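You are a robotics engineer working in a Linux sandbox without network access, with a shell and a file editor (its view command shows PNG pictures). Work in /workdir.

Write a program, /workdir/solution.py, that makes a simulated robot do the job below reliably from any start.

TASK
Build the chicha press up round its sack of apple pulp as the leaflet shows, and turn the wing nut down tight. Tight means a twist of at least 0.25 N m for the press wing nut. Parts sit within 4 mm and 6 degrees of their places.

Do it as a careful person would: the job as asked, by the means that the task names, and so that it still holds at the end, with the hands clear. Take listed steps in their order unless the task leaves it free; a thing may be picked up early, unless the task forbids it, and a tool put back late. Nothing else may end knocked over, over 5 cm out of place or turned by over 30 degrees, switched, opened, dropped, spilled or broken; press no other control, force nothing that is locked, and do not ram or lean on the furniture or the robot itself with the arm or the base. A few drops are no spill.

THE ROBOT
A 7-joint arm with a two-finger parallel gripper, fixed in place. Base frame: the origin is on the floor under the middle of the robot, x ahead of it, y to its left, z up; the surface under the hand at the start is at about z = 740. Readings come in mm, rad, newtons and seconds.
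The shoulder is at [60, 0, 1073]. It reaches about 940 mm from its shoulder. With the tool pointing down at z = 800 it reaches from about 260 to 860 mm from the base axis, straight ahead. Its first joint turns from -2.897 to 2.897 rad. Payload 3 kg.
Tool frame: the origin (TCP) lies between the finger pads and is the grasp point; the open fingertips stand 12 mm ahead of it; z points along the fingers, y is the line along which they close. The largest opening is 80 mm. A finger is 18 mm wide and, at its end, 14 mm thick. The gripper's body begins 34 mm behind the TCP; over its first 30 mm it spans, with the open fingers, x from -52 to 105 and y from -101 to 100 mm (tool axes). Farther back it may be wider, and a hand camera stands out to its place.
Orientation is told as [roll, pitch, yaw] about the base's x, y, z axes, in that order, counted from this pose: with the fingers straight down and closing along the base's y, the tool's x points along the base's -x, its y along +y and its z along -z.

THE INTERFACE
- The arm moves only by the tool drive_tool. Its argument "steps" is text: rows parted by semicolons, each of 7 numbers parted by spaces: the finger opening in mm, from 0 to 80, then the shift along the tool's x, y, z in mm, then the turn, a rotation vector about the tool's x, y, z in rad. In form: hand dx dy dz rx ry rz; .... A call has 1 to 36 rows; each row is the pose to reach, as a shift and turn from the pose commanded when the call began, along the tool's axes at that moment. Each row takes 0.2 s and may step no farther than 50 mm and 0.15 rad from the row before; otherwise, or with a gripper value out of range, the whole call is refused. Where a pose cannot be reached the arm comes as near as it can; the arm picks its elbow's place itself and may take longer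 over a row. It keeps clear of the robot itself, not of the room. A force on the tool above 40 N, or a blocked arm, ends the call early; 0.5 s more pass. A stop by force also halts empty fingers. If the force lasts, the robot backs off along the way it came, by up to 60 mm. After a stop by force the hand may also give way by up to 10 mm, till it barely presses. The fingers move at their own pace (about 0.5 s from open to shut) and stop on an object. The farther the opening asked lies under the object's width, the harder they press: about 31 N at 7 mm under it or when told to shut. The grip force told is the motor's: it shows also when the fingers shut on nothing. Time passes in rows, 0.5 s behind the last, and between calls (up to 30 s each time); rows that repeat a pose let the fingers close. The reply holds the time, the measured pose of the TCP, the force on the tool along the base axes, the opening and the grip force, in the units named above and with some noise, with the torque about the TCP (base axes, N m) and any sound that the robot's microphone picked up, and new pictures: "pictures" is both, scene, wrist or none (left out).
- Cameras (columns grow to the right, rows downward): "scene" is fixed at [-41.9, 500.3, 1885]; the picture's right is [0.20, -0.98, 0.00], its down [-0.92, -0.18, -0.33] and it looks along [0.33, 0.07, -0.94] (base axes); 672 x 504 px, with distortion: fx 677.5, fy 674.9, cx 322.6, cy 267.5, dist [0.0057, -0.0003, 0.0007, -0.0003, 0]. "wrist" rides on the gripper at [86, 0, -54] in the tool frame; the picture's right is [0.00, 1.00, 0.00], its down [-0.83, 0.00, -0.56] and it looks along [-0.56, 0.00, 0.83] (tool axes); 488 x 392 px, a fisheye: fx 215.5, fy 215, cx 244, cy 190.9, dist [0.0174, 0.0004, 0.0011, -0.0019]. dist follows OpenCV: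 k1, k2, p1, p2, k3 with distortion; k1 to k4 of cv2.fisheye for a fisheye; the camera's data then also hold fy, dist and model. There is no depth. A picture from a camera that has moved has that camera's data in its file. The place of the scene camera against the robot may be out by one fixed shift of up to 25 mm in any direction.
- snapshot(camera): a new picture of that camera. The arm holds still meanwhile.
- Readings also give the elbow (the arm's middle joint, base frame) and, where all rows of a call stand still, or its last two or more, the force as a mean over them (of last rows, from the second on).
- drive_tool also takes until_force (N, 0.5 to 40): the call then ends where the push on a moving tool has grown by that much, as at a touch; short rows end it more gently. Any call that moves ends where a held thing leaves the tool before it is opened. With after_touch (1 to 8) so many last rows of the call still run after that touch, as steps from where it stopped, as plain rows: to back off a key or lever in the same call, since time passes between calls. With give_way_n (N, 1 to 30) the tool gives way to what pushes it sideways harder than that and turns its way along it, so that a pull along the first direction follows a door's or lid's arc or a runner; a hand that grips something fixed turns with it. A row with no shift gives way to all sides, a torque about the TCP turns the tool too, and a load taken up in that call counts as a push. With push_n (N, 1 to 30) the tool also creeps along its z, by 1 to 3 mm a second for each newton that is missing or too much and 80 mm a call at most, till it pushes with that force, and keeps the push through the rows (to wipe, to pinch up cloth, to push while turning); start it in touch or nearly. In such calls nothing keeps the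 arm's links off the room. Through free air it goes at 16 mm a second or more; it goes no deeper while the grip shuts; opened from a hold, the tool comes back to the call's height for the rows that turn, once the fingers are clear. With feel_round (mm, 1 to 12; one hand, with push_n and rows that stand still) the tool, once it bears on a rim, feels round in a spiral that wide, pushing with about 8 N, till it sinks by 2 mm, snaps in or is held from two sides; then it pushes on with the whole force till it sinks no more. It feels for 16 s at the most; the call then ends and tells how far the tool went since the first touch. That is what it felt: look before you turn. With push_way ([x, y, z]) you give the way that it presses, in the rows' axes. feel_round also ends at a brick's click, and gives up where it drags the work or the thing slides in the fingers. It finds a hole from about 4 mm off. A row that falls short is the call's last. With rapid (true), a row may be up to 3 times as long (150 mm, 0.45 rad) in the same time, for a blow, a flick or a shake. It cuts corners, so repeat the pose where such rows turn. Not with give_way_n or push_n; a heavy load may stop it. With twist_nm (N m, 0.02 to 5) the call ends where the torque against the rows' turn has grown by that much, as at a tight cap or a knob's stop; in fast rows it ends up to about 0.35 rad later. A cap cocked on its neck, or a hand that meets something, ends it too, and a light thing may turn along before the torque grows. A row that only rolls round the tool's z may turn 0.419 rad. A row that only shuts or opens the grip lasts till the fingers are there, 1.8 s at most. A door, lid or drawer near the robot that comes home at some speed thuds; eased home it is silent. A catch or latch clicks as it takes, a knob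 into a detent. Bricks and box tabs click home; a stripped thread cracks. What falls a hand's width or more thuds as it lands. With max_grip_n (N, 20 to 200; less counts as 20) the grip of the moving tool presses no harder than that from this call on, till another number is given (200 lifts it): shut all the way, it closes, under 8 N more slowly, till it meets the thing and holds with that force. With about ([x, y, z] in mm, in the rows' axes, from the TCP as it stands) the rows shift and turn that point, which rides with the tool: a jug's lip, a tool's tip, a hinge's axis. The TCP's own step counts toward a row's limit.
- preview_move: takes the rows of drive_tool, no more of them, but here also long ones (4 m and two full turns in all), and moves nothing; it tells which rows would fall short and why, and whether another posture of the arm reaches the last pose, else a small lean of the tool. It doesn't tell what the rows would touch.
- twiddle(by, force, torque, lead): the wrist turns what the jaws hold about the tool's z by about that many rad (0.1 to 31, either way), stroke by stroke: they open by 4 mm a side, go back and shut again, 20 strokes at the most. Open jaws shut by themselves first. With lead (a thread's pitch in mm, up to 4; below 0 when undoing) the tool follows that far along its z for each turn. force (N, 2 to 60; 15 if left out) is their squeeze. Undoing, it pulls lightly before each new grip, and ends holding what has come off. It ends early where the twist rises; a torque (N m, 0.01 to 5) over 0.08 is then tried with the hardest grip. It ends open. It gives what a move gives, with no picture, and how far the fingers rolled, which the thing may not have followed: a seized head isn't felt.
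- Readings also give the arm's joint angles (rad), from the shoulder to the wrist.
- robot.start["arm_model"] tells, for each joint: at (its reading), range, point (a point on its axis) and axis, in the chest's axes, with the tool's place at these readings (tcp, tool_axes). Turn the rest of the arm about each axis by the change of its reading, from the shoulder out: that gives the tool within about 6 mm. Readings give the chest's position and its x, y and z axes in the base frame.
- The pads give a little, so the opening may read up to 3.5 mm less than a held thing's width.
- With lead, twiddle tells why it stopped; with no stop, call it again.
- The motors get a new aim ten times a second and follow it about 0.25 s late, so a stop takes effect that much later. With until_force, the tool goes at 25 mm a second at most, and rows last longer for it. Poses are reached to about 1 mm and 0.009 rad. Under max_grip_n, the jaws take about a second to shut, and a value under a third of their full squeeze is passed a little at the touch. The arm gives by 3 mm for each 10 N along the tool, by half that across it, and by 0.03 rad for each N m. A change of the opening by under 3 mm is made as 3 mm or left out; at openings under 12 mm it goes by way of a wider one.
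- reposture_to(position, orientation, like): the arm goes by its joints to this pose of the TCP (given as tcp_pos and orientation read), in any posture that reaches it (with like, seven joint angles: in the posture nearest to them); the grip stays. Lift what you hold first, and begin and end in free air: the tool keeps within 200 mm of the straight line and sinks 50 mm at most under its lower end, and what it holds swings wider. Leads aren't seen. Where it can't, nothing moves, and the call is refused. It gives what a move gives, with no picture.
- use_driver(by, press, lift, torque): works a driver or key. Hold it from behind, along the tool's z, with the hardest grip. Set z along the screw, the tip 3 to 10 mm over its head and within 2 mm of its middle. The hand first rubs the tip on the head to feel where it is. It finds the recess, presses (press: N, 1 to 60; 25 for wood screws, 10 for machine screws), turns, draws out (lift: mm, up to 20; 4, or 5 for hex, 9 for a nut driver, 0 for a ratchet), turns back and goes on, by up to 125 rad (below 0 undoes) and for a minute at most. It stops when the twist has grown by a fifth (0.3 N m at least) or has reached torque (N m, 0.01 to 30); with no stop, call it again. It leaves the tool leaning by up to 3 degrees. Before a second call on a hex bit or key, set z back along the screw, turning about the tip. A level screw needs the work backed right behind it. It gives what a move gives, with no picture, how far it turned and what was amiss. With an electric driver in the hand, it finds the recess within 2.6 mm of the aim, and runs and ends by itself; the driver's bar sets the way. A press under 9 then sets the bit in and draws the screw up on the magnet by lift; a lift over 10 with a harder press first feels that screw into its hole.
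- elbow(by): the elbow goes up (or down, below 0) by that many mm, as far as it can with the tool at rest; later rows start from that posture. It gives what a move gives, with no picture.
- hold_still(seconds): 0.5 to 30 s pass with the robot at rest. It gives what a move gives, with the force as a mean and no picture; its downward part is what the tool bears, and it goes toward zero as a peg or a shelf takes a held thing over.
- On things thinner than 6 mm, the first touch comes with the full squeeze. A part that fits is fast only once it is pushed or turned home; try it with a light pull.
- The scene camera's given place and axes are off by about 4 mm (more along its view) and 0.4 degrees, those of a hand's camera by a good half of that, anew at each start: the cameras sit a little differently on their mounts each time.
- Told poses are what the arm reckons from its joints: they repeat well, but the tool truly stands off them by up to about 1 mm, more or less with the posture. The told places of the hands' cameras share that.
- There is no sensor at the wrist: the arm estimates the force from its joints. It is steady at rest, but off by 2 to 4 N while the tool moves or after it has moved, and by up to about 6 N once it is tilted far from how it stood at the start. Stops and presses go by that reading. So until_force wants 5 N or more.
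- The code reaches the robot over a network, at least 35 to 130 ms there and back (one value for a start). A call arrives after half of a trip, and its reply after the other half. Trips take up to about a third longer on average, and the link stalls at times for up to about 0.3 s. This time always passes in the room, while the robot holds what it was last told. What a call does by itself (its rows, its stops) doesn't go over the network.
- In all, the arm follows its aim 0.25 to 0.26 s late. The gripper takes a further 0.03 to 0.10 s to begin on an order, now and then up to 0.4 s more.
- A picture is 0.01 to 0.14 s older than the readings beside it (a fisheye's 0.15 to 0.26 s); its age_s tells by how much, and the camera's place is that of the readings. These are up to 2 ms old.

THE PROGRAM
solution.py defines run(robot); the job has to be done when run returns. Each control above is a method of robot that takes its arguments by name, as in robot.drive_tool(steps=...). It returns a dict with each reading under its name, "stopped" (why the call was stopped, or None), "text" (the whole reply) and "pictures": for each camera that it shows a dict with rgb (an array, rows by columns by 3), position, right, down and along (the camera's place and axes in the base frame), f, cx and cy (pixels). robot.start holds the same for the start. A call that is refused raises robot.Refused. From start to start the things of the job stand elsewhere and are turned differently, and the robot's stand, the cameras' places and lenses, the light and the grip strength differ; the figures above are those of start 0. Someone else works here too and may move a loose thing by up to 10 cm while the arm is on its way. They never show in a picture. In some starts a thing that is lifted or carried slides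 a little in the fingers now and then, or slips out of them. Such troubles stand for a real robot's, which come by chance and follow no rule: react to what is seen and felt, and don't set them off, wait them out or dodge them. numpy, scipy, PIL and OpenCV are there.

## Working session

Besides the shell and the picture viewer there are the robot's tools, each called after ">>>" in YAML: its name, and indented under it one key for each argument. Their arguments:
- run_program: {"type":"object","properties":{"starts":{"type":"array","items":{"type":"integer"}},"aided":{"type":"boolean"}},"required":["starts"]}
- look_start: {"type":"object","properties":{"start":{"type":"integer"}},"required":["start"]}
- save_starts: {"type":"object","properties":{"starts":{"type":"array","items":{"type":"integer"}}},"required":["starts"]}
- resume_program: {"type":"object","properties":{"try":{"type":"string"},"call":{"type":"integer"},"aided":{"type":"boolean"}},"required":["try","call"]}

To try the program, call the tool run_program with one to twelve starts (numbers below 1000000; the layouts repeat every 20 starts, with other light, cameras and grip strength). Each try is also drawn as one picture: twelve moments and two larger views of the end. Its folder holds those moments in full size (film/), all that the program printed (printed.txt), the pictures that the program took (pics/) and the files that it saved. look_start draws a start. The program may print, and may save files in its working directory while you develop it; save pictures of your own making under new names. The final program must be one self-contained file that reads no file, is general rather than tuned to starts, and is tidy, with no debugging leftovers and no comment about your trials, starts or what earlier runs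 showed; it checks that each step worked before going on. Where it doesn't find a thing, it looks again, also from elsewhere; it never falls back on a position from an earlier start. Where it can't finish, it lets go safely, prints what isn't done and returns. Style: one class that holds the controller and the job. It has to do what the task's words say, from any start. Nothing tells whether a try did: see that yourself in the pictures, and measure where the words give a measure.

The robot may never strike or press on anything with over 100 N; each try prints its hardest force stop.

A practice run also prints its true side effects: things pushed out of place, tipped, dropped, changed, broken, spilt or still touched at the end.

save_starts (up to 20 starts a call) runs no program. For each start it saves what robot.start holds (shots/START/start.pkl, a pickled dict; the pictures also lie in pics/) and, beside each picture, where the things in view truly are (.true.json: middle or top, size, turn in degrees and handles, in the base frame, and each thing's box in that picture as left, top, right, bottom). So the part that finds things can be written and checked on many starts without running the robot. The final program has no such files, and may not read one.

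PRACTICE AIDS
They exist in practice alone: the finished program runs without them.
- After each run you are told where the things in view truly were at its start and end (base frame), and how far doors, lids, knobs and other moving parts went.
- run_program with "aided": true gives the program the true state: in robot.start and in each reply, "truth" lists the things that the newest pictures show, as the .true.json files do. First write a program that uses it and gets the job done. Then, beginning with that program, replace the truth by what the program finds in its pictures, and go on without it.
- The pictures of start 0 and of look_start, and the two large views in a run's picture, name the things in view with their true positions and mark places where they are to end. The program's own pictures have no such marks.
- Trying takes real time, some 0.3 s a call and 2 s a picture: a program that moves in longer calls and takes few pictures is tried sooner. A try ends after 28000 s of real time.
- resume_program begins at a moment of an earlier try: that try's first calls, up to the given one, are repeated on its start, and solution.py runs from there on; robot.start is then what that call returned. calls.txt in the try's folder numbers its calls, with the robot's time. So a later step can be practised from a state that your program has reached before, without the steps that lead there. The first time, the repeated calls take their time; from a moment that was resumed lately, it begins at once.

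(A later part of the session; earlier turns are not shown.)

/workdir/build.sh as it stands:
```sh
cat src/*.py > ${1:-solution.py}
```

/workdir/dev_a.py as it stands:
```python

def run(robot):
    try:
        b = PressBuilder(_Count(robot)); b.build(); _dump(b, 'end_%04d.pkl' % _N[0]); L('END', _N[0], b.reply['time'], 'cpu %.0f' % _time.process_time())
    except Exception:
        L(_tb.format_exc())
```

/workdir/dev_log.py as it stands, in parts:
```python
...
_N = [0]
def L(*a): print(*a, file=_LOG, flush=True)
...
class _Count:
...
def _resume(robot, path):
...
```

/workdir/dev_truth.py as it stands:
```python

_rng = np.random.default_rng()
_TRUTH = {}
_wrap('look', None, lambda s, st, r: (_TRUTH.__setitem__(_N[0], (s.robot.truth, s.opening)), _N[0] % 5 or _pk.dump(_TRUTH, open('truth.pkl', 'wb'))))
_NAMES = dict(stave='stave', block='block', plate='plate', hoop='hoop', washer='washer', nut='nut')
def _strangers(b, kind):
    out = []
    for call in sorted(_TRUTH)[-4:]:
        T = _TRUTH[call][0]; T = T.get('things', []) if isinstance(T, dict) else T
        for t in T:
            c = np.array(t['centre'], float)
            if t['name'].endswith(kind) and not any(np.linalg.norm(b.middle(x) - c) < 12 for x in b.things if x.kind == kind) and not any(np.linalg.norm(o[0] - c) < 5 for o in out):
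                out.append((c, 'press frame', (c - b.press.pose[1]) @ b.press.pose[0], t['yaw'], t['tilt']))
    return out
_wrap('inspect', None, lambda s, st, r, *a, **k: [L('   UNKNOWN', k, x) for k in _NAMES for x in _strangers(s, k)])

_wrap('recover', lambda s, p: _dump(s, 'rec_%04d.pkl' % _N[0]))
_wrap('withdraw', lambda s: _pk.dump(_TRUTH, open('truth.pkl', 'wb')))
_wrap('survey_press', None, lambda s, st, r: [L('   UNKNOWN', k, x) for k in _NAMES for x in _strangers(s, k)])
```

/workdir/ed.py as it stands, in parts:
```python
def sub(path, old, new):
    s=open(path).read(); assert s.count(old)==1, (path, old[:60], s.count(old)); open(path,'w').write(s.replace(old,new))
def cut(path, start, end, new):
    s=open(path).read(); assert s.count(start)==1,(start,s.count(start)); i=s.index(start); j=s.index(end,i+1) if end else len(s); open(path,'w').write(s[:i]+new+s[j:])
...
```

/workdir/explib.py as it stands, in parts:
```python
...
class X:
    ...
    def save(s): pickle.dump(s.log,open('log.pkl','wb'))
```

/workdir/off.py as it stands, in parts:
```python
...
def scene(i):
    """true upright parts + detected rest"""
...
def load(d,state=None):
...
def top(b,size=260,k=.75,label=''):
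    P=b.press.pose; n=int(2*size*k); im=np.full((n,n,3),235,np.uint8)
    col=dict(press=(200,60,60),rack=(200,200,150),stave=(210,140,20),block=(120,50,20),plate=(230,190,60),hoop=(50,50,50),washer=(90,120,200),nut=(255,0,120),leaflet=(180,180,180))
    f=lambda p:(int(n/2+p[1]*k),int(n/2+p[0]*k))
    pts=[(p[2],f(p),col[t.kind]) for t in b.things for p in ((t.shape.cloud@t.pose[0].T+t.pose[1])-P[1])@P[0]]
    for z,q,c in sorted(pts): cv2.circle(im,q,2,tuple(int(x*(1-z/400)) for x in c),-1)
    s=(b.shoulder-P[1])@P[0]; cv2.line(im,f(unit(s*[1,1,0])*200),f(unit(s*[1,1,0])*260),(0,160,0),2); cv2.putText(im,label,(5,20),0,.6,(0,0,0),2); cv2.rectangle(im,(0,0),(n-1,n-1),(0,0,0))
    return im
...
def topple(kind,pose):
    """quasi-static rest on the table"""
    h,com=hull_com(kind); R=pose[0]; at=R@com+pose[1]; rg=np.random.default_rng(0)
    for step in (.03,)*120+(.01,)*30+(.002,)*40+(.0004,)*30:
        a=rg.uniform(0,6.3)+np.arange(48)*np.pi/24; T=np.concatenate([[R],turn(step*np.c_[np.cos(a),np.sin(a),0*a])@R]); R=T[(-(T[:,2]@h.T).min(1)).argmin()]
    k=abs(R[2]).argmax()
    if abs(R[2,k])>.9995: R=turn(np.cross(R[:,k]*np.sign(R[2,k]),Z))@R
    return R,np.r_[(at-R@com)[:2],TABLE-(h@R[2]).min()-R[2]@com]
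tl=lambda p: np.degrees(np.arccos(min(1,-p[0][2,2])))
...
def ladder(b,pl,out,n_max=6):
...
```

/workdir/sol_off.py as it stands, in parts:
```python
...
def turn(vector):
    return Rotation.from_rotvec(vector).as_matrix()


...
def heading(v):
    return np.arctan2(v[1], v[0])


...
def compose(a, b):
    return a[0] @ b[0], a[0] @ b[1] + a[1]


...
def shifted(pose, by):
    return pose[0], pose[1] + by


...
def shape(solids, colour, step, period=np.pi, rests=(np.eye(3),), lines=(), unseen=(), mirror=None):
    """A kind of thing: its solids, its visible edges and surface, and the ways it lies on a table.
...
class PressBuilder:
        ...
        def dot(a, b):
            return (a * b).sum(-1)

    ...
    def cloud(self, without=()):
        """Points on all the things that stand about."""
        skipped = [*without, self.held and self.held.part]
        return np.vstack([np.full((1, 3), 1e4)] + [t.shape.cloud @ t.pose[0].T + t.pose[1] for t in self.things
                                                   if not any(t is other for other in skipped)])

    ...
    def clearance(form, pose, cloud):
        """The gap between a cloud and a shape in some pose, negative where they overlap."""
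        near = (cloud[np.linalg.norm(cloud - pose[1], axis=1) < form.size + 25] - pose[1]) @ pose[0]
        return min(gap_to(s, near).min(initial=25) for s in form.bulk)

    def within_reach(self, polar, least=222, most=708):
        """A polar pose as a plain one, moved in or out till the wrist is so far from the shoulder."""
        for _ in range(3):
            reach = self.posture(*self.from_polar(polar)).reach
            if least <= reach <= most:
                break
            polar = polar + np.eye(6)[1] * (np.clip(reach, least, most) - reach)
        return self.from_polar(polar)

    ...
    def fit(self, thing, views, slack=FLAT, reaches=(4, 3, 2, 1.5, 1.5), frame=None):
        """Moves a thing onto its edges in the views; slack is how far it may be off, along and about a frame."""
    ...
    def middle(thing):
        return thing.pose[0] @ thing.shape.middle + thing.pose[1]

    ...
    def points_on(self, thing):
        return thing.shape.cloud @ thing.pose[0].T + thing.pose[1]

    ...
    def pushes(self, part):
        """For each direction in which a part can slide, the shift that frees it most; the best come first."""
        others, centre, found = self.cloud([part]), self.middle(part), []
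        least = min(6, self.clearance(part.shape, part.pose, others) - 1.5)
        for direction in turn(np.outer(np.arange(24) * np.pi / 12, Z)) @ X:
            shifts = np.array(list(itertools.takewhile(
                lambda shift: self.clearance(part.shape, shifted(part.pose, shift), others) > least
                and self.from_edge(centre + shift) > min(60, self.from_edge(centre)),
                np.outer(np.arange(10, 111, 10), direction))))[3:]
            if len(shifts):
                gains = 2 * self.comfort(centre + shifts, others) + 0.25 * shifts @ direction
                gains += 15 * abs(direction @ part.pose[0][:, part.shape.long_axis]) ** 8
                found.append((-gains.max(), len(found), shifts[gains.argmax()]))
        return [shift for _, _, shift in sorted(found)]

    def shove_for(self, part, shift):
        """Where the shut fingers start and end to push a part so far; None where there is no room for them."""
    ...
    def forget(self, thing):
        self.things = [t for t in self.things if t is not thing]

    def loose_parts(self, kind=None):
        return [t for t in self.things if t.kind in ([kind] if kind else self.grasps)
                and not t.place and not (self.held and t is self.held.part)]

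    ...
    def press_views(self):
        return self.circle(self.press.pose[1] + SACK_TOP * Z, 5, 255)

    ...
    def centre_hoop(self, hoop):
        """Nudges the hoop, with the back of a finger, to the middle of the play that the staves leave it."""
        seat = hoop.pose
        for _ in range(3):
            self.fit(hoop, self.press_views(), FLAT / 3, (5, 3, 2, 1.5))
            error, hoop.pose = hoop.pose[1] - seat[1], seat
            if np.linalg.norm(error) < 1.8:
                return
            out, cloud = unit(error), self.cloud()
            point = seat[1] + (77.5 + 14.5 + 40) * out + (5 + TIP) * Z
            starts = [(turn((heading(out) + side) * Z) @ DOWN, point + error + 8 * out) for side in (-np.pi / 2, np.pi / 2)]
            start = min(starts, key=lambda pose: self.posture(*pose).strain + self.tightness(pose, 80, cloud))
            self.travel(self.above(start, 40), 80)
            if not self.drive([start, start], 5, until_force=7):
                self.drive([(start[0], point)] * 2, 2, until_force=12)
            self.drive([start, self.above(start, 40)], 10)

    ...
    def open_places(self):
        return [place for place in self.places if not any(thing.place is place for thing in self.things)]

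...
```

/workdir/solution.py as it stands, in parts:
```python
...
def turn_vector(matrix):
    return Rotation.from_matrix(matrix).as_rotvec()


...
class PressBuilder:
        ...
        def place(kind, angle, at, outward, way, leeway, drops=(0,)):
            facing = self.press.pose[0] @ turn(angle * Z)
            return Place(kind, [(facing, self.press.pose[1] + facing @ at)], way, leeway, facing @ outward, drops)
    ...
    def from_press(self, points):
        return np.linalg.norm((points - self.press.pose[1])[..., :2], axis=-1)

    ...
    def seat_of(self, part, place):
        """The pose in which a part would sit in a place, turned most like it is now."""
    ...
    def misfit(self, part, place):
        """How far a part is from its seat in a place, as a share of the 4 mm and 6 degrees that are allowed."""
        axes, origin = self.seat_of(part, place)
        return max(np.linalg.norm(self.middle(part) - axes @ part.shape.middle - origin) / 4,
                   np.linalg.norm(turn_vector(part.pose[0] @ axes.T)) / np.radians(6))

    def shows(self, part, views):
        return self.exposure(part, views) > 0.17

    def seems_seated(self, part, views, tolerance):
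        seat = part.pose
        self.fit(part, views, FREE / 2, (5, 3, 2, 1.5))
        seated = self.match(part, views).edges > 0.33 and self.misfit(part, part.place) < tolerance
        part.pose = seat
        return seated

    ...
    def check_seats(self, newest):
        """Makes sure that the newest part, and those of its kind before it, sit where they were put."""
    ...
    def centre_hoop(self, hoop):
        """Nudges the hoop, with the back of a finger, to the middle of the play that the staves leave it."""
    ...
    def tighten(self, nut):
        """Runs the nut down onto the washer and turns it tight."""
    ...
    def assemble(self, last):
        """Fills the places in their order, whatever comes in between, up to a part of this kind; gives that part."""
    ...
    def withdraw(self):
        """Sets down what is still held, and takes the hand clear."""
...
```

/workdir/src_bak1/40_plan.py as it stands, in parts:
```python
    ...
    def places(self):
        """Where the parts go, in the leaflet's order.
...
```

View /workdir/runs/025_start52/film.png

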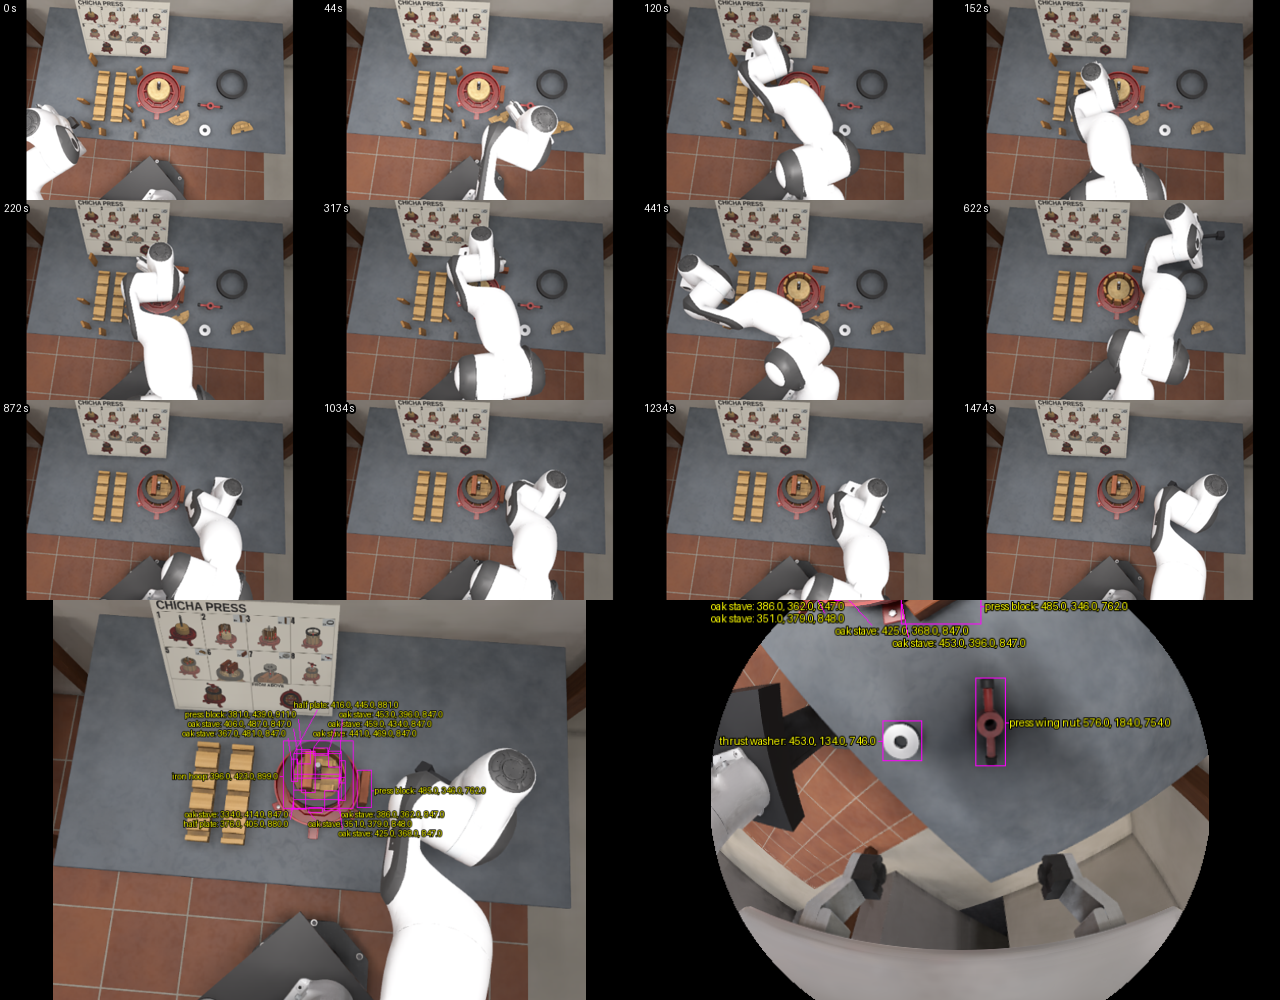

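```bash
cd /workdir && cat off.py && cat t25.py && ls runs/025_start52/*.pkl | tail -20
```

```text
import subprocess,importlib,sys
import os
if not os.environ.get('NOBUILD'): subprocess.run(['bash','/workdir/build.sh','/workdir/sol_off.py'],cwd='/workdir')
import sol_off as S
from sol_off import *
import cam,pickle,glob,time
from cam import save
np.set_printoptions(precision=2,suppress=True,linewidth=170)
SH=S.shapes()
def blank():
    b=object.__new__(S.PressBuilder); b.shapes=SH; b.held=None; b.lens=(np.array([[0,1,0],[-.827,0,-.5623],[-.5623,0,.827]]).T,np.array([85.8,0,-53.9])); b.opening=80.; b.mount=np.zeros(6); b.white=np.array([-.04,-.05]); b.things=[]; b.mishaps=[]; b.views=[]; b.random=np.random.default_rng(0); return b
def tool_of(c):
    A=cam.axes(c); M=np.array([[0,1,0],[-.827,0,-.5623],[-.5623,0,.827]]); R=A.T@M
    return R,np.array(c['position'])-R@[85.8,0,-53.9]
def views_of(b,d): return [b.make_view(c,tool_of(c)) for c in (cam.loadpic(f) for f in sorted(glob.glob(f'/workdir/runs/{d}/pics/*wrist.png')))]
def draw(b,v,things,box=None,k=2,blind=False,r=1):
    x,y,w,h=box or (0,0,v.rgb.shape[1],v.rgb.shape[0]); x=max(0,min(x,v.rgb.shape[1]-w)); y=max(0,min(y,v.rgb.shape[0]-h))
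    im=v.rgb.copy()
    if blind: im[v.blind>0]//=2
    im=cv2.resize(im[y:y+h,x:x+w],None,fx=k,fy=k,interpolation=cv2.INTER_CUBIC); im=np.clip((im/255.)**.7*280,0,255).astype(np.uint8)
    for t in things:
        for u,w_ in b.visible_edges(v,t)[1]: cv2.circle(im,(int(((u-x+.5)*k-.5)*8),int(((w_-y+.5)*k-.5)*8)),int(8*r),(0,255,255),-1,cv2.LINE_AA,3)
    return im
def zoom(b,v,t,w=130,h=100,k=4):
    u=b.project(v,t.shape.cloud.mean(0)@t.pose[0].T+t.pose[1]).astype(int); return draw(b,v,[t],(u[0]-w//2,u[1]-h//2,w,h),k)
def sheet(ims,n,name='a.png'):
    ims=list(ims)+[ims[0]*0]*(-len(ims)%n); save(name,np.vstack([np.hstack(ims[k:k+n]) for k in range(0,len(ims),n)]))
KIND={'oak stave':'stave','press block':'block','half plate':'plate','iron hoop':'hoop','thrust washer':'washer','press wing nut':'nut'}
def true_things(b,T):
    out=[]
    for t in T:
        k=KIND.get(t['name'])
        if not k or t['tilt']: continue
        R=turn(np.radians(t['yaw'])*Z); c=np.array(t['centre'],float); z=t['foot_top_z'][0]
        c[2]=z+{'stave':57.5,'block':22.5,'washer':6}.get(k,0)
        if k=='plate': c-=R@Y*28
        out.append(b.thing(k,(R,c)))
    return out
def survey_dir(i):
    return '005_start17' if i==17 else sorted(d.split('/')[-1] for d in glob.glob(f'/workdir/runs/01[01]_start{i}'))[-1]
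def survey(i):
    b=blank(); s=cam.start(i); b.shoulder=np.array([60,0,1073.]); b.roll_range=[-3.648,2.077]; b.views=views_of(b,survey_dir(i)); b.balance_white(b.views[1:4],b.views[2].tool[1]); 
    for v in b.views: b.update_view(v)
    return b
GR=S.grasps()
def scene(i):
    """true upright parts + detected rest"""
    b=blank(); b.grasps=GR; b.shoulder=np.array([60,0,1073.]); b.roll_range=[-3.648,2.077]
    _,T=pickle.load(open(f'/workdir/v/s{i}.pkl','rb')); tr=cam.truth(i); b.things=true_things(b,tr)
    for k,p in T:
        x=b.thing(k,p)
        if k in('press','rack','leaflet','nut') or k=='stave' and abs(p[0][2,2])<.95: b.things.append(x)
        if k=='press': b.press=x
    b.seen_on_table=[b.middle(t)[:2] for t in b.things if t.kind!='leaflet']; b.places=b.lay_out()
    return b
def load(d,state=None):
    f=sorted(glob.glob(f'/workdir/runs/{d}/state_*.pkl')); f=f[0] if state is None else (f[state] if isinstance(state,int) else glob.glob(f'/workdir/runs/{d}/*_{state}.pkl')[0])
    st=pickle.load(open(f,'rb')); b=blank(); b.grasps=GR
    b.mount,b.white,b.lens,b.shoulder,b.roll_range,b.seen_on_table=st['mount'],st['white'],st['lens'],st['shoulder'],st['roll_range'],st['seen']
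    for k,p,pl,sc in st['things']:
        if k=='washer' and not st.get('v'): p=p[0],p[1]+6*p[0][:,2]
        t=b.thing(k,p); t.place,t.score,t.doubtful=pl,sc,False; b.things.append(t)
        if k=='press': b.press=t
    b.places=b.lay_out()
    for t in b.things: t.place=min((q for q in b.places if q.kind==t.kind),key=lambda q:b.misfit(t,q)) if t.place else None
    return b
def pics(d): return sorted(glob.glob(f'/workdir/runs/{d}/pics/*wrist.png'))
def view(b,f,opening=80.):
    c=cam.loadpic(f); b.opening=opening; return b.make_view(c,compose(camera_pose(c),inverse(b.lens)))
def top(b,size=260,k=.75,label=''):
    P=b.press.pose; n=int(2*size*k); im=np.full((n,n,3),235,np.uint8)
    col=dict(press=(200,60,60),rack=(200,200,150),stave=(210,140,20),block=(120,50,20),plate=(230,190,60),hoop=(50,50,50),washer=(90,120,200),nut=(255,0,120),leaflet=(180,180,180))
    f=lambda p:(int(n/2+p[1]*k),int(n/2+p[0]*k))
    pts=[(p[2],f(p),col[t.kind]) for t in b.things for p in ((t.shape.cloud@t.pose[0].T+t.pose[1])-P[1])@P[0]]
    for z,q,c in sorted(pts): cv2.circle(im,q,2,tuple(int(x*(1-z/400)) for x in c),-1)
    s=(b.shoulder-P[1])@P[0]; cv2.line(im,f(unit(s*[1,1,0])*200),f(unit(s*[1,1,0])*260),(0,160,0),2); cv2.putText(im,label,(5,20),0,.6,(0,0,0),2); cv2.rectangle(im,(0,0),(n-1,n-1),(0,0,0))
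    return im
def pic_of(d,call):
    """picture file taken by this call (a snapshot)"""
    n=[int(l.split()[0]) for l in open(f'/workdir/runs/{d}/calls.txt') if l.split()[-1]=='snapshot']
    f=pics(d); f=f[len(f)-len(n):] if len(f)>=len(n) else f
    return f[n.index(call)-len(n)]
from scipy.spatial import ConvexHull
_HULL={}
def hull_com(kind):
    if kind not in _HULL:
        f=SH[kind]; g=np.random.default_rng(0).uniform(f.cloud.min(0),f.cloud.max(0),(200000,3)); g=g[np.min([gap_to(s,g) for s in f.solids],0)<0]
        c=np.vstack([outline(s,1.5)[0][:,:3] for s in f.solids]); _HULL[kind]=c[ConvexHull(c).vertices]-g.mean(0),g.mean(0)
    return _HULL[kind]
def topple(kind,pose):
    """quasi-static rest on the table"""
    h,com=hull_com(kind); R=pose[0]; at=R@com+pose[1]; rg=np.random.default_rng(0)
    for step in (.03,)*120+(.01,)*30+(.002,)*40+(.0004,)*30:
        a=rg.uniform(0,6.3)+np.arange(48)*np.pi/24; T=np.concatenate([[R],turn(step*np.c_[np.cos(a),np.sin(a),0*a])@R]); R=T[(-(T[:,2]@h.T).min(1)).argmin()]
    k=abs(R[2]).argmax()
    if abs(R[2,k])>.9995: R=turn(np.cross(R[:,k]*np.sign(R[2,k]),Z))@R
    return R,np.r_[(at-R@com)[:2],TABLE-(h@R[2]).min()-R[2]@com]
tl=lambda p: np.degrees(np.arccos(min(1,-p[0][2,2])))
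ptl=lambda p: np.degrees(np.arccos(np.clip(p[0][2,2],-1,1)))
def ladder(b,pl,out,n_max=6):
    b.take_stock=b.tour=lambda *k:None
    for n in range(n_max):
        parts=b.candidates(pl); pl.limit=AWKWARD+(0 if pl.kind=='nut' else 2*n)
        if not parts: out.append(pl.kind+':none'); return False
        t1=time.time(); p=next(b.moves(parts,pl),None)
        if p is None:
            s=next(filter(None,(b.plan_shove(x,pl) for x in parts)),None)
            if s:
                x=s.part; out.append('%s SHOVE(%s tilt %d %.0fs)'%(x.kind,(s.shift@b.press.pose[0])[:2].round(),tl(s.start),time.time()-t1)); x.pose=shifted(x.pose,s.shift); continue
            p=next(b.moves(b.neighbours(parts),pl),None)
        if p is None: x=parts[0]; out.append(x.kind+' STUCK'); x.pose=pl.poses[0]; x.place=pl; return False
        x=p.part; x.pose=p.end.part
        if p.place is pl:
            x.place=pl; out.append('%s%.0f(t%d w%d d%.0f)'%(pl.kind[0],p.cost,tl(p.end.tool),p.grasp.width,p.end.drop) if p.cost>8 or n else 'f' if p.grasp.width==11 else '%.0f'%p.end.drop); return True
        lv='L' if p.start.opening-p.grasp.width>14 else ''
        if p.place.tilted:
            x.pose=topple(x.kind,x.pose); out.append('%s TIP%s(%.0f w%d t%d,%d %d->%d %.0fs)'%(x.kind,lv,p.cost,p.grasp.width,tl(p.start.tool),tl(p.end.tool),ptl(p.end.part),ptl(x.pose),time.time()-t1))
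        else: out.append('%s PARK%s(%.0f w%d t%d,%d z%.0f %.0fs)'%(x.kind,lv,p.cost,p.grasp.width,tl(p.start.tool),tl(p.end.tool),abs(x.pose[0][2,2]),time.time()-t1))
    out.append('LOOP'); x.pose=pl.poses[0]; x.place=pl
    return False
from off import *
import copy
rg=np.random.default_rng(int(sys.argv[1])); kinds=sys.argv[3:]
for it in range(int(sys.argv[2])):
    kind=kinds[it%len(kinds)]; i=rg.integers(20); b=scene(i)
    k=rg.choice([n for n,p in enumerate(b.places) if p.kind==kind])
    for pl in b.places[:k]:
        c=b.loose_parts(pl.kind)
        if c: c[0].pose=pl.poses[0]; c[0].place=pl
    pl=b.places[k]; c=b.loose_parts(kind)
    if not c: continue
    x=c[0]
    for o in c[1:]: b.forget(o)
    while True:
        R=Rotation.random(random_state=rg).as_matrix(); off=np.r_[rg.uniform(-200,230),rg.normal()*200,0]
        x.pose=topple(kind,(R,b.press.pose[1]+b.press.pose[0]@off)); 
        if b.clearance(x.shape,x.pose,b.cloud([x]))>1 and b.from_press(b.points_on(x)).min()>100 and b.from_edge(b.middle(x))>10 and (b.points_on(x)-b.press.pose[1]).dot(b.press.pose[0][:,0]).min()>-200: break
    m=b.middle(x); head='%s lay%d #%d up%s at%s r%.0f'%(kind,i,k,x.pose[0][2].round(1),off[:2].round(),np.hypot(*(m-b.shoulder)[:2])); out=[]
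    ok=ladder(b,pl,out); print('  ' if ok else '!!',head,'|',' '.join(out),flush=True)
runs/025_start52/rec_0518.pkl
runs/025_start52/state_0042.pkl
runs/025_start52/state_0063.pkl
runs/025_start52/state_0082.pkl
runs/025_start52/state_0109.pkl
runs/025_start52/state_0128.pkl
runs/025_start52/state_0147.pkl
runs/025_start52/state_0167.pkl
runs/025_start52/state_0186.pkl
runs/025_start52/state_0207.pkl
runs/025_start52/state_0227.pkl
runs/025_start52/state_0243.pkl
runs/025_start52/state_0261.pkl
runs/025_start52/state_0295.pkl
runs/025_start52/state_0309.pkl
runs/025_start52/state_0339.pkl
runs/025_start52/state_0362.pkl
runs/025_start52/state_0383.pkl
runs/025_start52/state_0401.pkl
runs/025_start52/truth.pkl
```

```bash
cd /workdir && export OMP_NUM_THREADS=1 OPENBLAS_NUM_THREADS=1 && cat t10.py && cat > t46.py <<'E'
from off import *
b=load('025_start52','0419'); pl=b.open_places()[0]; x=b.loose_parts('block')[0]
P=b.press.pose; print((b.middle(x)-P[1])@P[0], np.degrees(heading(P[0].T@x.pose[0][:,1])), 'clear',b.clearance(x.shape,x.pose,b.cloud([x])))
t=time.time(); sh=b.pushes(x); print([ (s@P[0])[:2].round() for s in sh],time.time()-t)
for s in sh:
    t=time.time(); r=b.shove_for(x,s); print((s@P[0])[:2].round(), r and (r.cost,tl(r.start)),time.time()-t)
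save('a.png',top(b,260,1.5))
E
python t46.py
```

```text
from off import *
for i in map(int,sys.argv[1:]):
    b=scene(i); t=time.time(); out=[]
    for pl in b.places: ladder(b,pl,out)
    print(i,'%.0fs'%(time.time()-t),' '.join(out),flush=True)
[ -7.66 118.93  22.5 ] -3.142812162791229 clear 1.8873479210085087
[array([  0., 110.]), array([ 29., 106.]), array([55., 95.]), array([-28., 106.]), array([78., 78.]), array([95., 55.]), array([-55.,  95.]), array([-78.,  78.]), array([-95.,  55.]), array([-106.,   29.])] 0.15116572380065918
[  0. 110.] None 3.031874418258667
[ 29. 106.] None 2.874692678451538
[55. 95.] None 2.706075668334961
[-28. 106.] None 3.0537662506103516
[78. 78.] None 2.597437858581543
[95. 55.] None 2.430027723312378
[-55.  95.] None 2.4318881034851074
[-78.  78.] None 1.8597500324249268
[-95.  55.] None 1.8373799324035645
[-106.   29.] None 1.605236530303955
```

```bash
cd /workdir && export OMP_NUM_THREADS=1 OPENBLAS_NUM_THREADS=1 && cat ed.py && python - <<'E'
from ed import *
sub(P,"""        for direction in turn(np.outer(np.arange(24) * np.pi / 12, Z)) @ X:
""","""        lengthwise = heading(part.pose[0][:, part.shape.long_axis])
        for direction in turn(np.outer(lengthwise + np.arange(24) * np.pi / 12, Z)) @ X:
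""")
E
python t46.py
```

```text
def sub(path, old, new):
    s=open(path).read(); assert s.count(old)==1, (path, old[:60], s.count(old)); open(path,'w').write(s.replace(old,new))
def cut(path, start, end, new):
    s=open(path).read(); assert s.count(start)==1,(start,s.count(start)); i=s.index(start); j=s.index(end,i+1) if end else len(s); open(path,'w').write(s[:i]+new+s[j:])
H,A,V,S,P,U,J=['/workdir/src/'+n+'.py' for n in '00_head 10_arm 20_vision 30_search 40_plan 45_survey 50_job'.split()]
[ -7.66 118.93  22.5 ] -3.142812162791229 clear 1.8873479210085087
[array([  6., 110.]), array([ 34., 105.]), array([-23., 108.]), array([60., 92.]), array([82., 73.]), array([-50.,  98.]), array([-73.,  82.]), array([-92.,  60.]), array([-105.,   34.]), array([-110.,    6.])] 0.09789752960205078
[  6. 110.] None 2.424727439880371
[ 34. 105.] None 1.8985183238983154
[-23. 108.] None 2.2314326763153076
[60. 92.] None 2.0881521701812744
[82. 73.] None 1.6034131050109863
[-50.  98.] None 1.9601118564605713
[-73.  82.] None 1.8001396656036377
[-92.  60.] None 1.7390990257263184
[-105.   34.] None 1.661238193511963
[-110.    6.] (np.float64(0.6400621987688629), np.float64(45.83662361046585)) 0.9746813774108887
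```

```bash
cd /workdir && export OMP_NUM_THREADS=1 OPENBLAS_NUM_THREADS=1 && cat > t47.py <<'E'
from off import *
seed=int(sys.argv[1])
for i in map(int,sys.argv[2:]):
    b=scene(i); rg=np.random.default_rng(seed*100+i); t=time.time(); out=[]
    b.shoulder=b.shoulder+np.r_[rg.normal(size=2)*3,0]
    for x in b.loose_parts():
        m=b.middle(x); x.pose=compose((turn(rg.normal()*.015*Z),m+np.r_[rg.normal(size=2)*1.0,0]),shifted(x.pose,-m))
    for pl in b.places: ladder(b,pl,out)
    print(i,'%.0fs'%(time.time()-t),' '.join(out),flush=True)
E
bash build.sh sol_off.py; (NOBUILD=1 python t47.py 1 0 1 2 3 4 5 6 7 8 9 > o1.txt &  NOBUILD=1 python t47.py 1 10 11 12 13 14 15 16 17 18 19 > o2.txt; wait); cat o1.txt o2.txt
```

```text
0 43s 0 13 13 13 13 13 13 13 f s11(t59 w32 d13) 1 0 plate PARK(1 w14 t0,0 z1 5s) p4(t4 w18 d0) 0 0 0 0
1 30s 0 13 13 13 13 13 13 s11(t30 w32 d11) 13 13 1 0 0 0 0 0 0
2 37s 0 13 13 13 13 13 11 f 13 13 1 0 0 0 block PARK(2 w22 t0,0 z1 3s) b1(t0 w22 d0) 0 0
3 31s 0 13 13 13 13 13 13 13 13 13 1 0 p9(t0 w18 d0) 0 0 0 nut PARK(15 w13 t19,19 z1 0s) n0(t0 w36 d0)
4 31s 0 13 13 13 13 13 13 13 13 13 1 0 0 0 0 0 0
5 41s s9(t30 w11 d9) 13 13 13 13 13 13 13 13 stave PARK(10 w32 t29,59 z1 4s) s5(t8 w32 d13) 1 0 0 0 0 0 0
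6 31s 0 13 13 13 13 13 13 13 13 13 1 0 0 0 0 0 0
7 30s 0 13 13 13 13 13 13 f 13 13 1 p10(t0 w18 d0) 0 0 0 0 0
8 32s 0 13 13 13 13 13 11 13 13 13 1 0 0 0 0 w10(t30 w56 d0) nut PARK(14 w36 t1,0 z1 0s) n0(t0 w36 d0)
9 80s 0 13 13 13 13 13 s10(t45 w11 d7) 11 stave PARK(6 w11 t43,0 z1 8s) s5(t8 w32 d13) stave PARK(15 w32 t29,59 z1 3s) s5(t8 w32 d13) 1 0 0 0 block SHOVE([  11. -109.] tilt 22 36s) b3(t0 w22 d0) 0 0
10 32s 0 13 13 13 13 13 13 13 13 stave PARK(3 w11 t0,0 z0 2s) s13(t59 w11 d9) 1 p9(t19 w18 d0) 0 0 0 0 0
11 38s 0 13 13 s12(t30 w11 d15) 13 13 13 13 f s8(t45 w11 d0) 1 0 plate PARK(1 w14 t0,0 z1 4s) p4(t4 w18 d0) 0 0 0 0
12 81s 0 13 13 13 13 13 13 13 13 13 1 p8(t20 w18 d0) 0 0 block SHOVE([-110.    7.] tilt 22 45s) b1(t0 w22 d0) 0 0
13 42s 0 13 13 13 11 13 13 13 stave PARK(1 w32 t9,0 z0 1s) stave PARK(5 w32 t0,0 z0 1s) stave PARK(12 w32 t29,59 z1 3s) s5(t8 w32 d13) stave PARK(9 w32 t45,45 z1 3s) s5(t8 w32 d13) 1 0 plate PARK(4 w18 t10,10 z1 2s) p4(t4 w18 d0) 0 0 0 0
14 42s 0 13 13 13 13 13 13 13 s9(t29 w32 d11) stave PARK(2 w32 t3,0 z0 3s) stave PARK(11 w32 t29,59 z1 3s) s5(t7 w32 d13) 1 0 0 0 0 0 0
15 27s 0 13 13 13 13 s10(t45 w11 d0) 13 s12(t45 w11 d7) 13 13 1 0 p12(t19 w18 d0) 0 0 0 0
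16 36s 0 13 13 13 13 13 13 13 13 13 1 0 plate PARK(6 w14 t30,29 z1 1s) p4(t4 w18 d0) 0 0 0 nut PARK(15 w36 t20,19 z1 0s) n0(t0 w36 d0)
17 26s 0 13 13 13 13 13 13 13 13 11 1 0 0 0 0 0 0
18 27s 0 13 13 13 13 13 13 f s9(t45 w11 d0) 13 1 0 0 0 0 0 0
19 37s 0 13 13 13 13 13 13 13 13 13 1 0 0 0 0 0 0
```

```bash
cd /workdir && diff -r src src_bak4; cat t47.py | head -3; grep -n "def misfit" -A8 src/50_job.py; grep -n "def unseated" -A8 src/50_job.py
```

```text
diff -r src/40_plan.py src_bak4/40_plan.py
220,221c220
<         lengthwise = heading(part.pose[0][:, part.shape.long_axis])
<         for direction in turn(np.outer(lengthwise + np.arange(24) * np.pi / 12, Z)) @ X:
---
>         for direction in turn(np.outer(np.arange(24) * np.pi / 12, Z)) @ X:
from off import *
seed=int(sys.argv[1])
for i in map(int,sys.argv[2:]):
163:    def misfit(self, part, place):
164-        """How far a part is from its seat in a place, as a share of the 4 mm and 6 degrees that are allowed."""
165-        axes, origin = self.seat_of(part, place)
166-        return max(np.linalg.norm(self.middle(part) - axes @ part.shape.middle - origin) / 4,
167-                   np.linalg.norm(turn_vector(part.pose[0] @ axes.T)) / np.radians(6))
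168-
169-    def shows(self, part, views):
170-        return self.exposure(part, views) > 0.17
171-
179:    def unseated(self, views, tolerance):
180-        """The parts that show to be out of their places. Staves can't leave theirs once the hoop is on."""
181-        parts = [part for part in self.things if part.place]
182-        if any(part.kind == 'hoop' for part in parts):
183-            parts = [part for part in parts if part.kind != 'stave']
184-        return [part for part in parts if self.shows(part, views) and not self.seems_seated(part, views, tolerance)]
185-
186-    def press_views(self):
187-        return self.circle(self.press.pose[1] + SACK_TOP * Z, 5, 255)
```

```bash
cd /workdir && export OMP_NUM_THREADS=1 OPENBLAS_NUM_THREADS=1 && cat dev_b.py && python - <<'E'
from ed import *
cut(J,"    def misfit(self, part, place):","    def shows(self",'''    def misfit(self, part, place):
        """How far a part is from its seat in a place, as a share of the 4 mm and 6 degrees that are allowed.

        The hoop is granted more play sideways, as it is nudged to the middle afterwards.
        """
        axes, origin = self.seat_of(part, place)
        error = (self.middle(part) - axes @ part.shape.middle - origin) * ((0.35, 0.35, 1) if part.kind == 'hoop' else 1)
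        return max(np.linalg.norm(error) / 4, np.linalg.norm(turn_vector(part.pose[0] @ axes.T)) / np.radians(6))

''')
cut(J,"    def unseated(self, views, tolerance):","    def press_views",'''    def is_pinned(self, part):
        """Whether a part is hidden, and kept in its place, by one that came later."""
        cover = dict(stave='hoop', plate='washer').get(part.kind)
        return any(other.kind == cover and self.from_press(other.pose[1]) < 25 for other in self.things)

    def unseated(self, views, tolerance):
        """The parts that show to be out of their places."""
        return [part for part in self.things if part.place and not self.is_pinned(part) and self.shows(part, views)
                and not self.seems_seated(part, views, tolerance)]

''')
E
cat > dev_h.py <<'E'

def run(robot):
    try:
        b = _resume(_Count(robot), '/workdir/runs/025_start58/state_0272.pkl'); _N[0] = 288
        hoop = b.loose_parts('hoop')[0]; place = b.open_places()[0]; hoop.pose = place.poses[0]; hoop.place = place
        b.check_seats(hoop)
        b.centre_hoop(hoop)
        b.tighten(b.assemble('nut')); b.withdraw(); L('END', _N[0], b.reply['time'])
    except Exception:
        L(_tb.format_exc())
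E
bash build.sh && cat dev_log.py dev_truth.py dev_h.py >> solution.py; sed -n 283,292p runs/025_start58/calls.txt
```

```text
def run(robot):
    try:
        b=_resume(_Count(robot),'/workdir/runs/015_start17/state_0298.pkl')
        for place in b.places()[10:16]:
            b.fill(place)
            b.travel(shifted(b.tool,(TABLE+LOOKOUT-b.tool[1][2])*Z)); b.raise_elbow()
        _dump(b,'state_%04d.pkl'%_N[0])
    except Exception:
        L(_tb.format_exc())
283 586.9 s snapshot
284 588.1 s drive_tool
285 590.5 s drive_tool
286 591.7 s drive_tool
287 593.1 s drive_tool
288 593.2 s snapshot
289 598.3 s drive_tool
290 598.4 s snapshot
291 602.1 s drive_tool
292 602.2 s snapshot
```

>>> resume_program:
  try: "025_start58"
  call: 287
  aided: true

```text
start 58: the program ran to its end; ended at 1174 s after 282 calls; force stops 0; side effects: none; picture: runs/026_start58/film.png
truly, at the start (base frame, mm): oak stave middle [322.0, 330.0, 797.0], turned 162.0 degrees; oak stave middle [638.0, 668.0, 797.0], turned -98.0 degrees; oak stave middle [581.0, 666.0, 797.0], turned 34.0 degrees; oak stave middle [340.0, 583.0, 797.0], turned 51.0 degrees; oak stave middle [347.0, 528.0, 797.0], turned 144.0 degrees; oak stave middle [399.0, 267.0, 797.0], turned -74.0 degrees; oak stave middle [313.0, 441.0, 797.0], turned 84.0 degrees; oak stave middle [341.0, 683.0, 797.0], turned -116.0 degrees; oak stave middle [415.0, 430.0, 797.0], turned -145.0 degrees; oak stave middle [669.0, 480.0, 797.0], turned -120.0 degrees; iron hoop middle [579.0, 6.0, 749.0], turned -95.0 degrees; half plate middle [378.0, 134.0, 755.0], turned -45.0 degrees; press block middle [713.0, 54.0, 762.0], turned -25.0 degrees; half plate middle [347.0, -66.0, 755.0], turned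 -51.0 degrees; press block middle [742.0, 296.0, 762.0], turned -110.0 degrees; thrust washer middle [586.0, 146.0, 746.0], turned -115.0 degrees
truly, at the end (base frame, mm): oak stave middle [511.0, 261.0, 848.0], turned -18.0 degrees; oak stave middle [478.0, 283.0, 847.0], turned 126.0 degrees; oak stave middle [466.0, 320.0, 847.0], turned -90.0 degrees; oak stave middle [479.0, 357.0, 847.0], turned 54.0 degrees; oak stave middle [511.0, 380.0, 847.0], turned 18.0 degrees; oak stave middle [549.0, 260.0, 847.0], turned -162.0 degrees; oak stave middle [550.0, 380.0, 847.0], turned 162.0 degrees; iron hoop middle [528.0, 321.0, 899.0], turned -80.0 degrees; half plate middle [503.0, 320.0, 880.0], turned 90.0 degrees; press block middle [531.0, 299.0, 911.0], turned 90.0 degrees; half plate middle [559.0, 320.0, 880.0], turned -90.0 degrees; press block middle [530.0, 341.0, 911.0], turned -90.0 degrees; thrust washer middle [529.0, 320.0, 940.0], turned -95.0 degrees; press wing nut middle [530.0, 320.0, 960.0], turned -111.0 degrees; stave rack middle [496.0, 512.0, 753.0], turned -92.0 degrees; stave rack middle [500.0, 610.0, 753.0], turned -90.0 degrees
```

```bash
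cd /workdir; head -30 runs/026_start58/log.txt | cut -c1-200; tail -12 runs/026_start58/log.txt | cut -c1-200; grep -n "survey\|False \[" runs/026_start58/log.txt | cut -c1-200
```

```text
   seat fit hoop True [-1.4 -0.7  2.5] [-2.   1.4 -0. ] edges 0.71 
   seated, calls 1  true [(' hoop', array([-4. , -1.2,  0.5]), -80.0, 0)]
   hoop off [-3.8 -1.2  0. ] call 299  true [(' hoop', array([-0.3,  0.1,  0.5]), -80.0, 0)]
   hoop off [-2.4  1.1  0. ] call 314  true [(' hoop', array([-0.6, -0.2,  0.5]), -80.0, 0)]
   hoop off [-2.4  0.2  0. ] call 330  true [(' hoop', array([-0.6, -0.4,  0.5]), -80.0, 0)]
PICK plate [377.6 133.1 755.5]  cost 4.4 w18 open 31 tilt 4/4 drop 0 call 335 t 694.6 cpu 6
   track [1.4 1.4 0. ] [ 0.  -0.   0.1] rate 0.69  true [('plate', array([-1. , -0.6, -0.5]), -45.0, 0)]
   track [0.  0.3 0. ] [-0.   0.  -0.3] rate 0.70  true [('plate', array([-1.1, -0.8, -0.5]), -45.0, 0)]
   hold [ 0.2 -0.  -0.2] [ 0.2  1.2 -0. ] rate 0.77 call 343  true [('plate', array([-1. , -0.9, -1.2]), -45.0, 0)]
   held at 17.2 joints [ 0.4  0.   0.   2.8 -0.1  0.3 -0.3]
   hold [-0.  -0.   0.1] [-0.1  0.4 -0. ] rate 0.66 call 346  true [('plate', array([ 0.6,  0.6, -1.6]), 90.0, 1)]
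   hold [-0.   0.  -0.1] [0.  0.2 0. ] rate 0.71 call 348  true [('plate', array([ 1.3, -0.2, -1.5]), 90.0, 2)]
     call 349 drive_tool stopped in row 24: the force on the tool changed by as much as was ask [] F [0.1, 1.3, -0.5]
   open 23 at [500.8 321.  902.5] F [0.1, 1.3, -0.5] call 349
   put True call 351  true [('plate', array([ 0.9,  1. , -0.5]), 90.0, 0)]
   seat fit plate True [0.1 0.7 0.4] [ 0.1 -0.4 -0.3] edges 0.66 
   seated, calls 1  true [('plate', array([ 0.9,  1. , -0.5]), 90.0, 0)]
PICK plate [346.3 -66.3 755.5]  cost 5.1 w18 open 31 tilt 10/10 drop 0 call 352 t 726.0 cpu 7
   track [1.1 0.7 0. ] [-0.  -0.   0.2] rate 0.70  true [('plate', array([-0.4, -0.5, -0.5]), -51.0, 0)]
   track [0.2 0.3 0. ] [-0. -0.  0.] rate 0.70  true [('plate', array([-0.6, -0.7, -0.5]), -51.0, 0)]
   hold [ 0.4 -0.  -0.5] [-0.1  1.2  0.4] rate 0.75 call 362  true [('plate', array([-1. , -0.8, -1.2]), -51.0, 1)]
   held at 17.2 joints [-0.2 -0.1 -0.   3.  -0.4  0.4 -0.6]
   hold [ 0.1 -0.  -0. ] [-0.  -0.1 -0. ] rate 0.72 call 364  true [('plate', array([-1.7,  0.1, -1. ]), -89.0, 1)]
   hold [ 0.2  0.  -0.2] [ 0.  -0.2 -0. ] rate 0.75 call 366  true [('plate', array([-1.6, -0.6, -2.3]), -90.0, 1)]
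     call 369 drive_tool stopped in row 24: the force on the tool changed by as much as was ask [] F [0.5, 0.9, 1.4]
   open 23 at [563.3 320.2 902.6] F [0.5, 0.9, 1.4] call 369
   put True call 371  true [('plate', array([ 1. , -0.3, -0.5]), -90.0, 0)]
   seat fit plate True [ 1.8 -0.5 -0.2] [0.3 0.4 0.3] edges 0.72 
   seated, calls 1  true [('plate', array([ 1. , -0.3, -0.5]), -90.0, 0)]
PICK block [742.1 295.7 762.5]  cost 0.0 w22 open 35 tilt 0/0 drop 0 call 372 t 761.6 cpu 9
  nut spin 0.04 False call 558 t 1162.1 z 226.4 yaw -2.859 q7 -2.81 F [-0.3, 2.2, 1.3] T [-0.28, 0.01, 0.06] w 69.7
  nut spin 0.04 False call 559 t 1163.1 z 226.4 yaw -2.903 q7 -2.77 F [1.4, 2.0, 3.4] T [-0.19, 0.1, 0.11] w 69.7
  nut spin 0.04 False call 560 t 1164.1 z 226.3 yaw -2.941 q7 -2.73 F [-0.1, 1.0, 1.6] T [-0.15, -0.12, 0.17] w 69.7
  nut spin 0.04 False call 561 t 1165.1 z 226.3 yaw -2.962 q7 -2.71 F [0.7, 0.1, 0.7] T [-0.15, 0.12, 0.52] w 69.7
  nut spin 0.04 False call 562 t 1166.1 z 226.3 yaw -3.004 q7 -2.67 F [0.0, 1.0, 1.6] T [-0.08, 0.0, 0.82] w 69.7
  nut spin 0.04 False call 563 t 1167.1 z 226.3 yaw -3.034 q7 -2.64 F [-0.9, 1.3, 2.0] T [-0.2, -0.18, 0.86] w 69.7
  nut spin 0.04 False call 564 t 1168.1 z 226.3 yaw -3.073 q7 -2.60 F [1.5, 0.7, 1.4] T [-0.08, 0.03, 0.91] w 69.7
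  nut spin 0.04 False call 565 t 1169.1 z 226.3 yaw -3.105 q7 -2.57 F [1.7, 1.3, 2.3] T [-0.22, 0.2, 1.25] w 69.7
  nut spin -0.15 False call 566 t 1170.5 z 226.3 yaw -2.993 q7 -2.68 F [0.6, 3.3, 2.4] T [-0.25, 0.14, 0.16] w 69.7
   open 70 at [529.7 320.1 966.3] F [0.6, 3.3, 2.4] call 566
TIGHT 568 1172.7
END 569 1174.1
65:   seat fit washer False [-0.7  1.   2.5] [ 0.3 -0.1  0. ] edges 0.81 
66: survey press 424
```

```bash
cd /workdir && export OMP_NUM_THREADS=1 OPENBLAS_NUM_THREADS=1 && python - <<'E'
from ed import *
sub(J,"""        The hoop is granted more play sideways, as it is nudged to the middle afterwards.
""","""        Heights show less surely, and the hoop is granted more play sideways, as it is nudged to the middle afterwards.
""")
sub(J,"""        error = (self.middle(part) - axes @ part.shape.middle - origin) * ((0.35, 0.35, 1) if part.kind == 'hoop' else 1)
""","""        sideways = 0.35 if part.kind == 'hoop' else 1
        error = (self.middle(part) - axes @ part.shape.middle - origin) * (sideways, sideways, 0.8)
""")
sub(J,"""        for _ in range(3):
            self.fit(hoop, self.press_views()""","""        for beyond in (1, 2, 3):
            self.fit(hoop, self.press_views()""")
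sub(J,"(77.5 + 14.5 + 40) * out","(77.5 + 14.5 + 40 - beyond) * out")
E
cat > t48.py <<'E'
from off import *
rg=np.random.default_rng(int(sys.argv[1])); kinds=sys.argv[3:]
for it in range(int(sys.argv[2])):
    kind=kinds[it%len(kinds)]; i=rg.integers(20); b=scene(i)
    k=rg.choice([n for n,p in enumerate(b.places) if p.kind==kind])
    for pl in b.places[:k]:
        c=b.loose_parts(pl.kind)
        if c: c[0].pose=pl.poses[0]; c[0].place=pl
    pl=b.places[k]; c=b.loose_parts(kind)
    if not c: continue
    x=c[0]
    for o in c[1:]: b.forget(o)
    while True:
        R=Rotation.random(random_state=rg).as_matrix() if rg.random()<.6 else turn(rg.uniform(0,6.3)*Z); a=rg.uniform(0,6.3); d=np.r_[np.cos(a),np.sin(a),0]
        p0=topple(kind,(R,b.press.pose[1]+d*260)); gap=rg.uniform(.5,14); pc=b.points_on(b.press)
        for s in range(0,200):
            x.pose=shifted(p0,-s*d)
            if b.clearance(x.shape,x.pose,pc)<gap: break
        if b.clearance(x.shape,x.pose,b.cloud([x]))>0 and (b.points_on(x)-b.press.pose[1]).dot(b.press.pose[0][:,0]).min()>-200: break
    m=b.middle(x); off=(m-b.press.pose[1])@b.press.pose[0]; head='%d %s lay%d #%d up%s at%s gap%.0f r%.0f'%(it,kind,i,k,x.pose[0][2].round(1),off[:2].round(),gap,np.hypot(*(m-b.shoulder)[:2])); out=[]
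    st=[(t.kind,t.pose,b.places.index(t.place) if t.place else None) for t in b.things]
    ok=ladder(b,pl,out); print('  ' if ok else '!!',head,'|',' '.join(out),flush=True)
    if not ok: pickle.dump((i,k,st),open('/workdir/v/stuck_%s_%d.pkl'%(sys.argv[1],it),'wb'))
E
bash build.sh sol_off.py; cp sol_off.py /tmp/sol_off_t48.py
(NOBUILD=1 nohup python t48.py 1 70 stave block plate washer stave nut hoop > o1.txt 2>&1 &) ; (NOBUILD=1 nohup python t48.py 2 70 stave block plate washer stave nut hoop > o2.txt 2>&1 &)
bash build.sh && cat dev_log.py dev_truth.py dev_a.py >> solution.py
```

```text
(no output)
```

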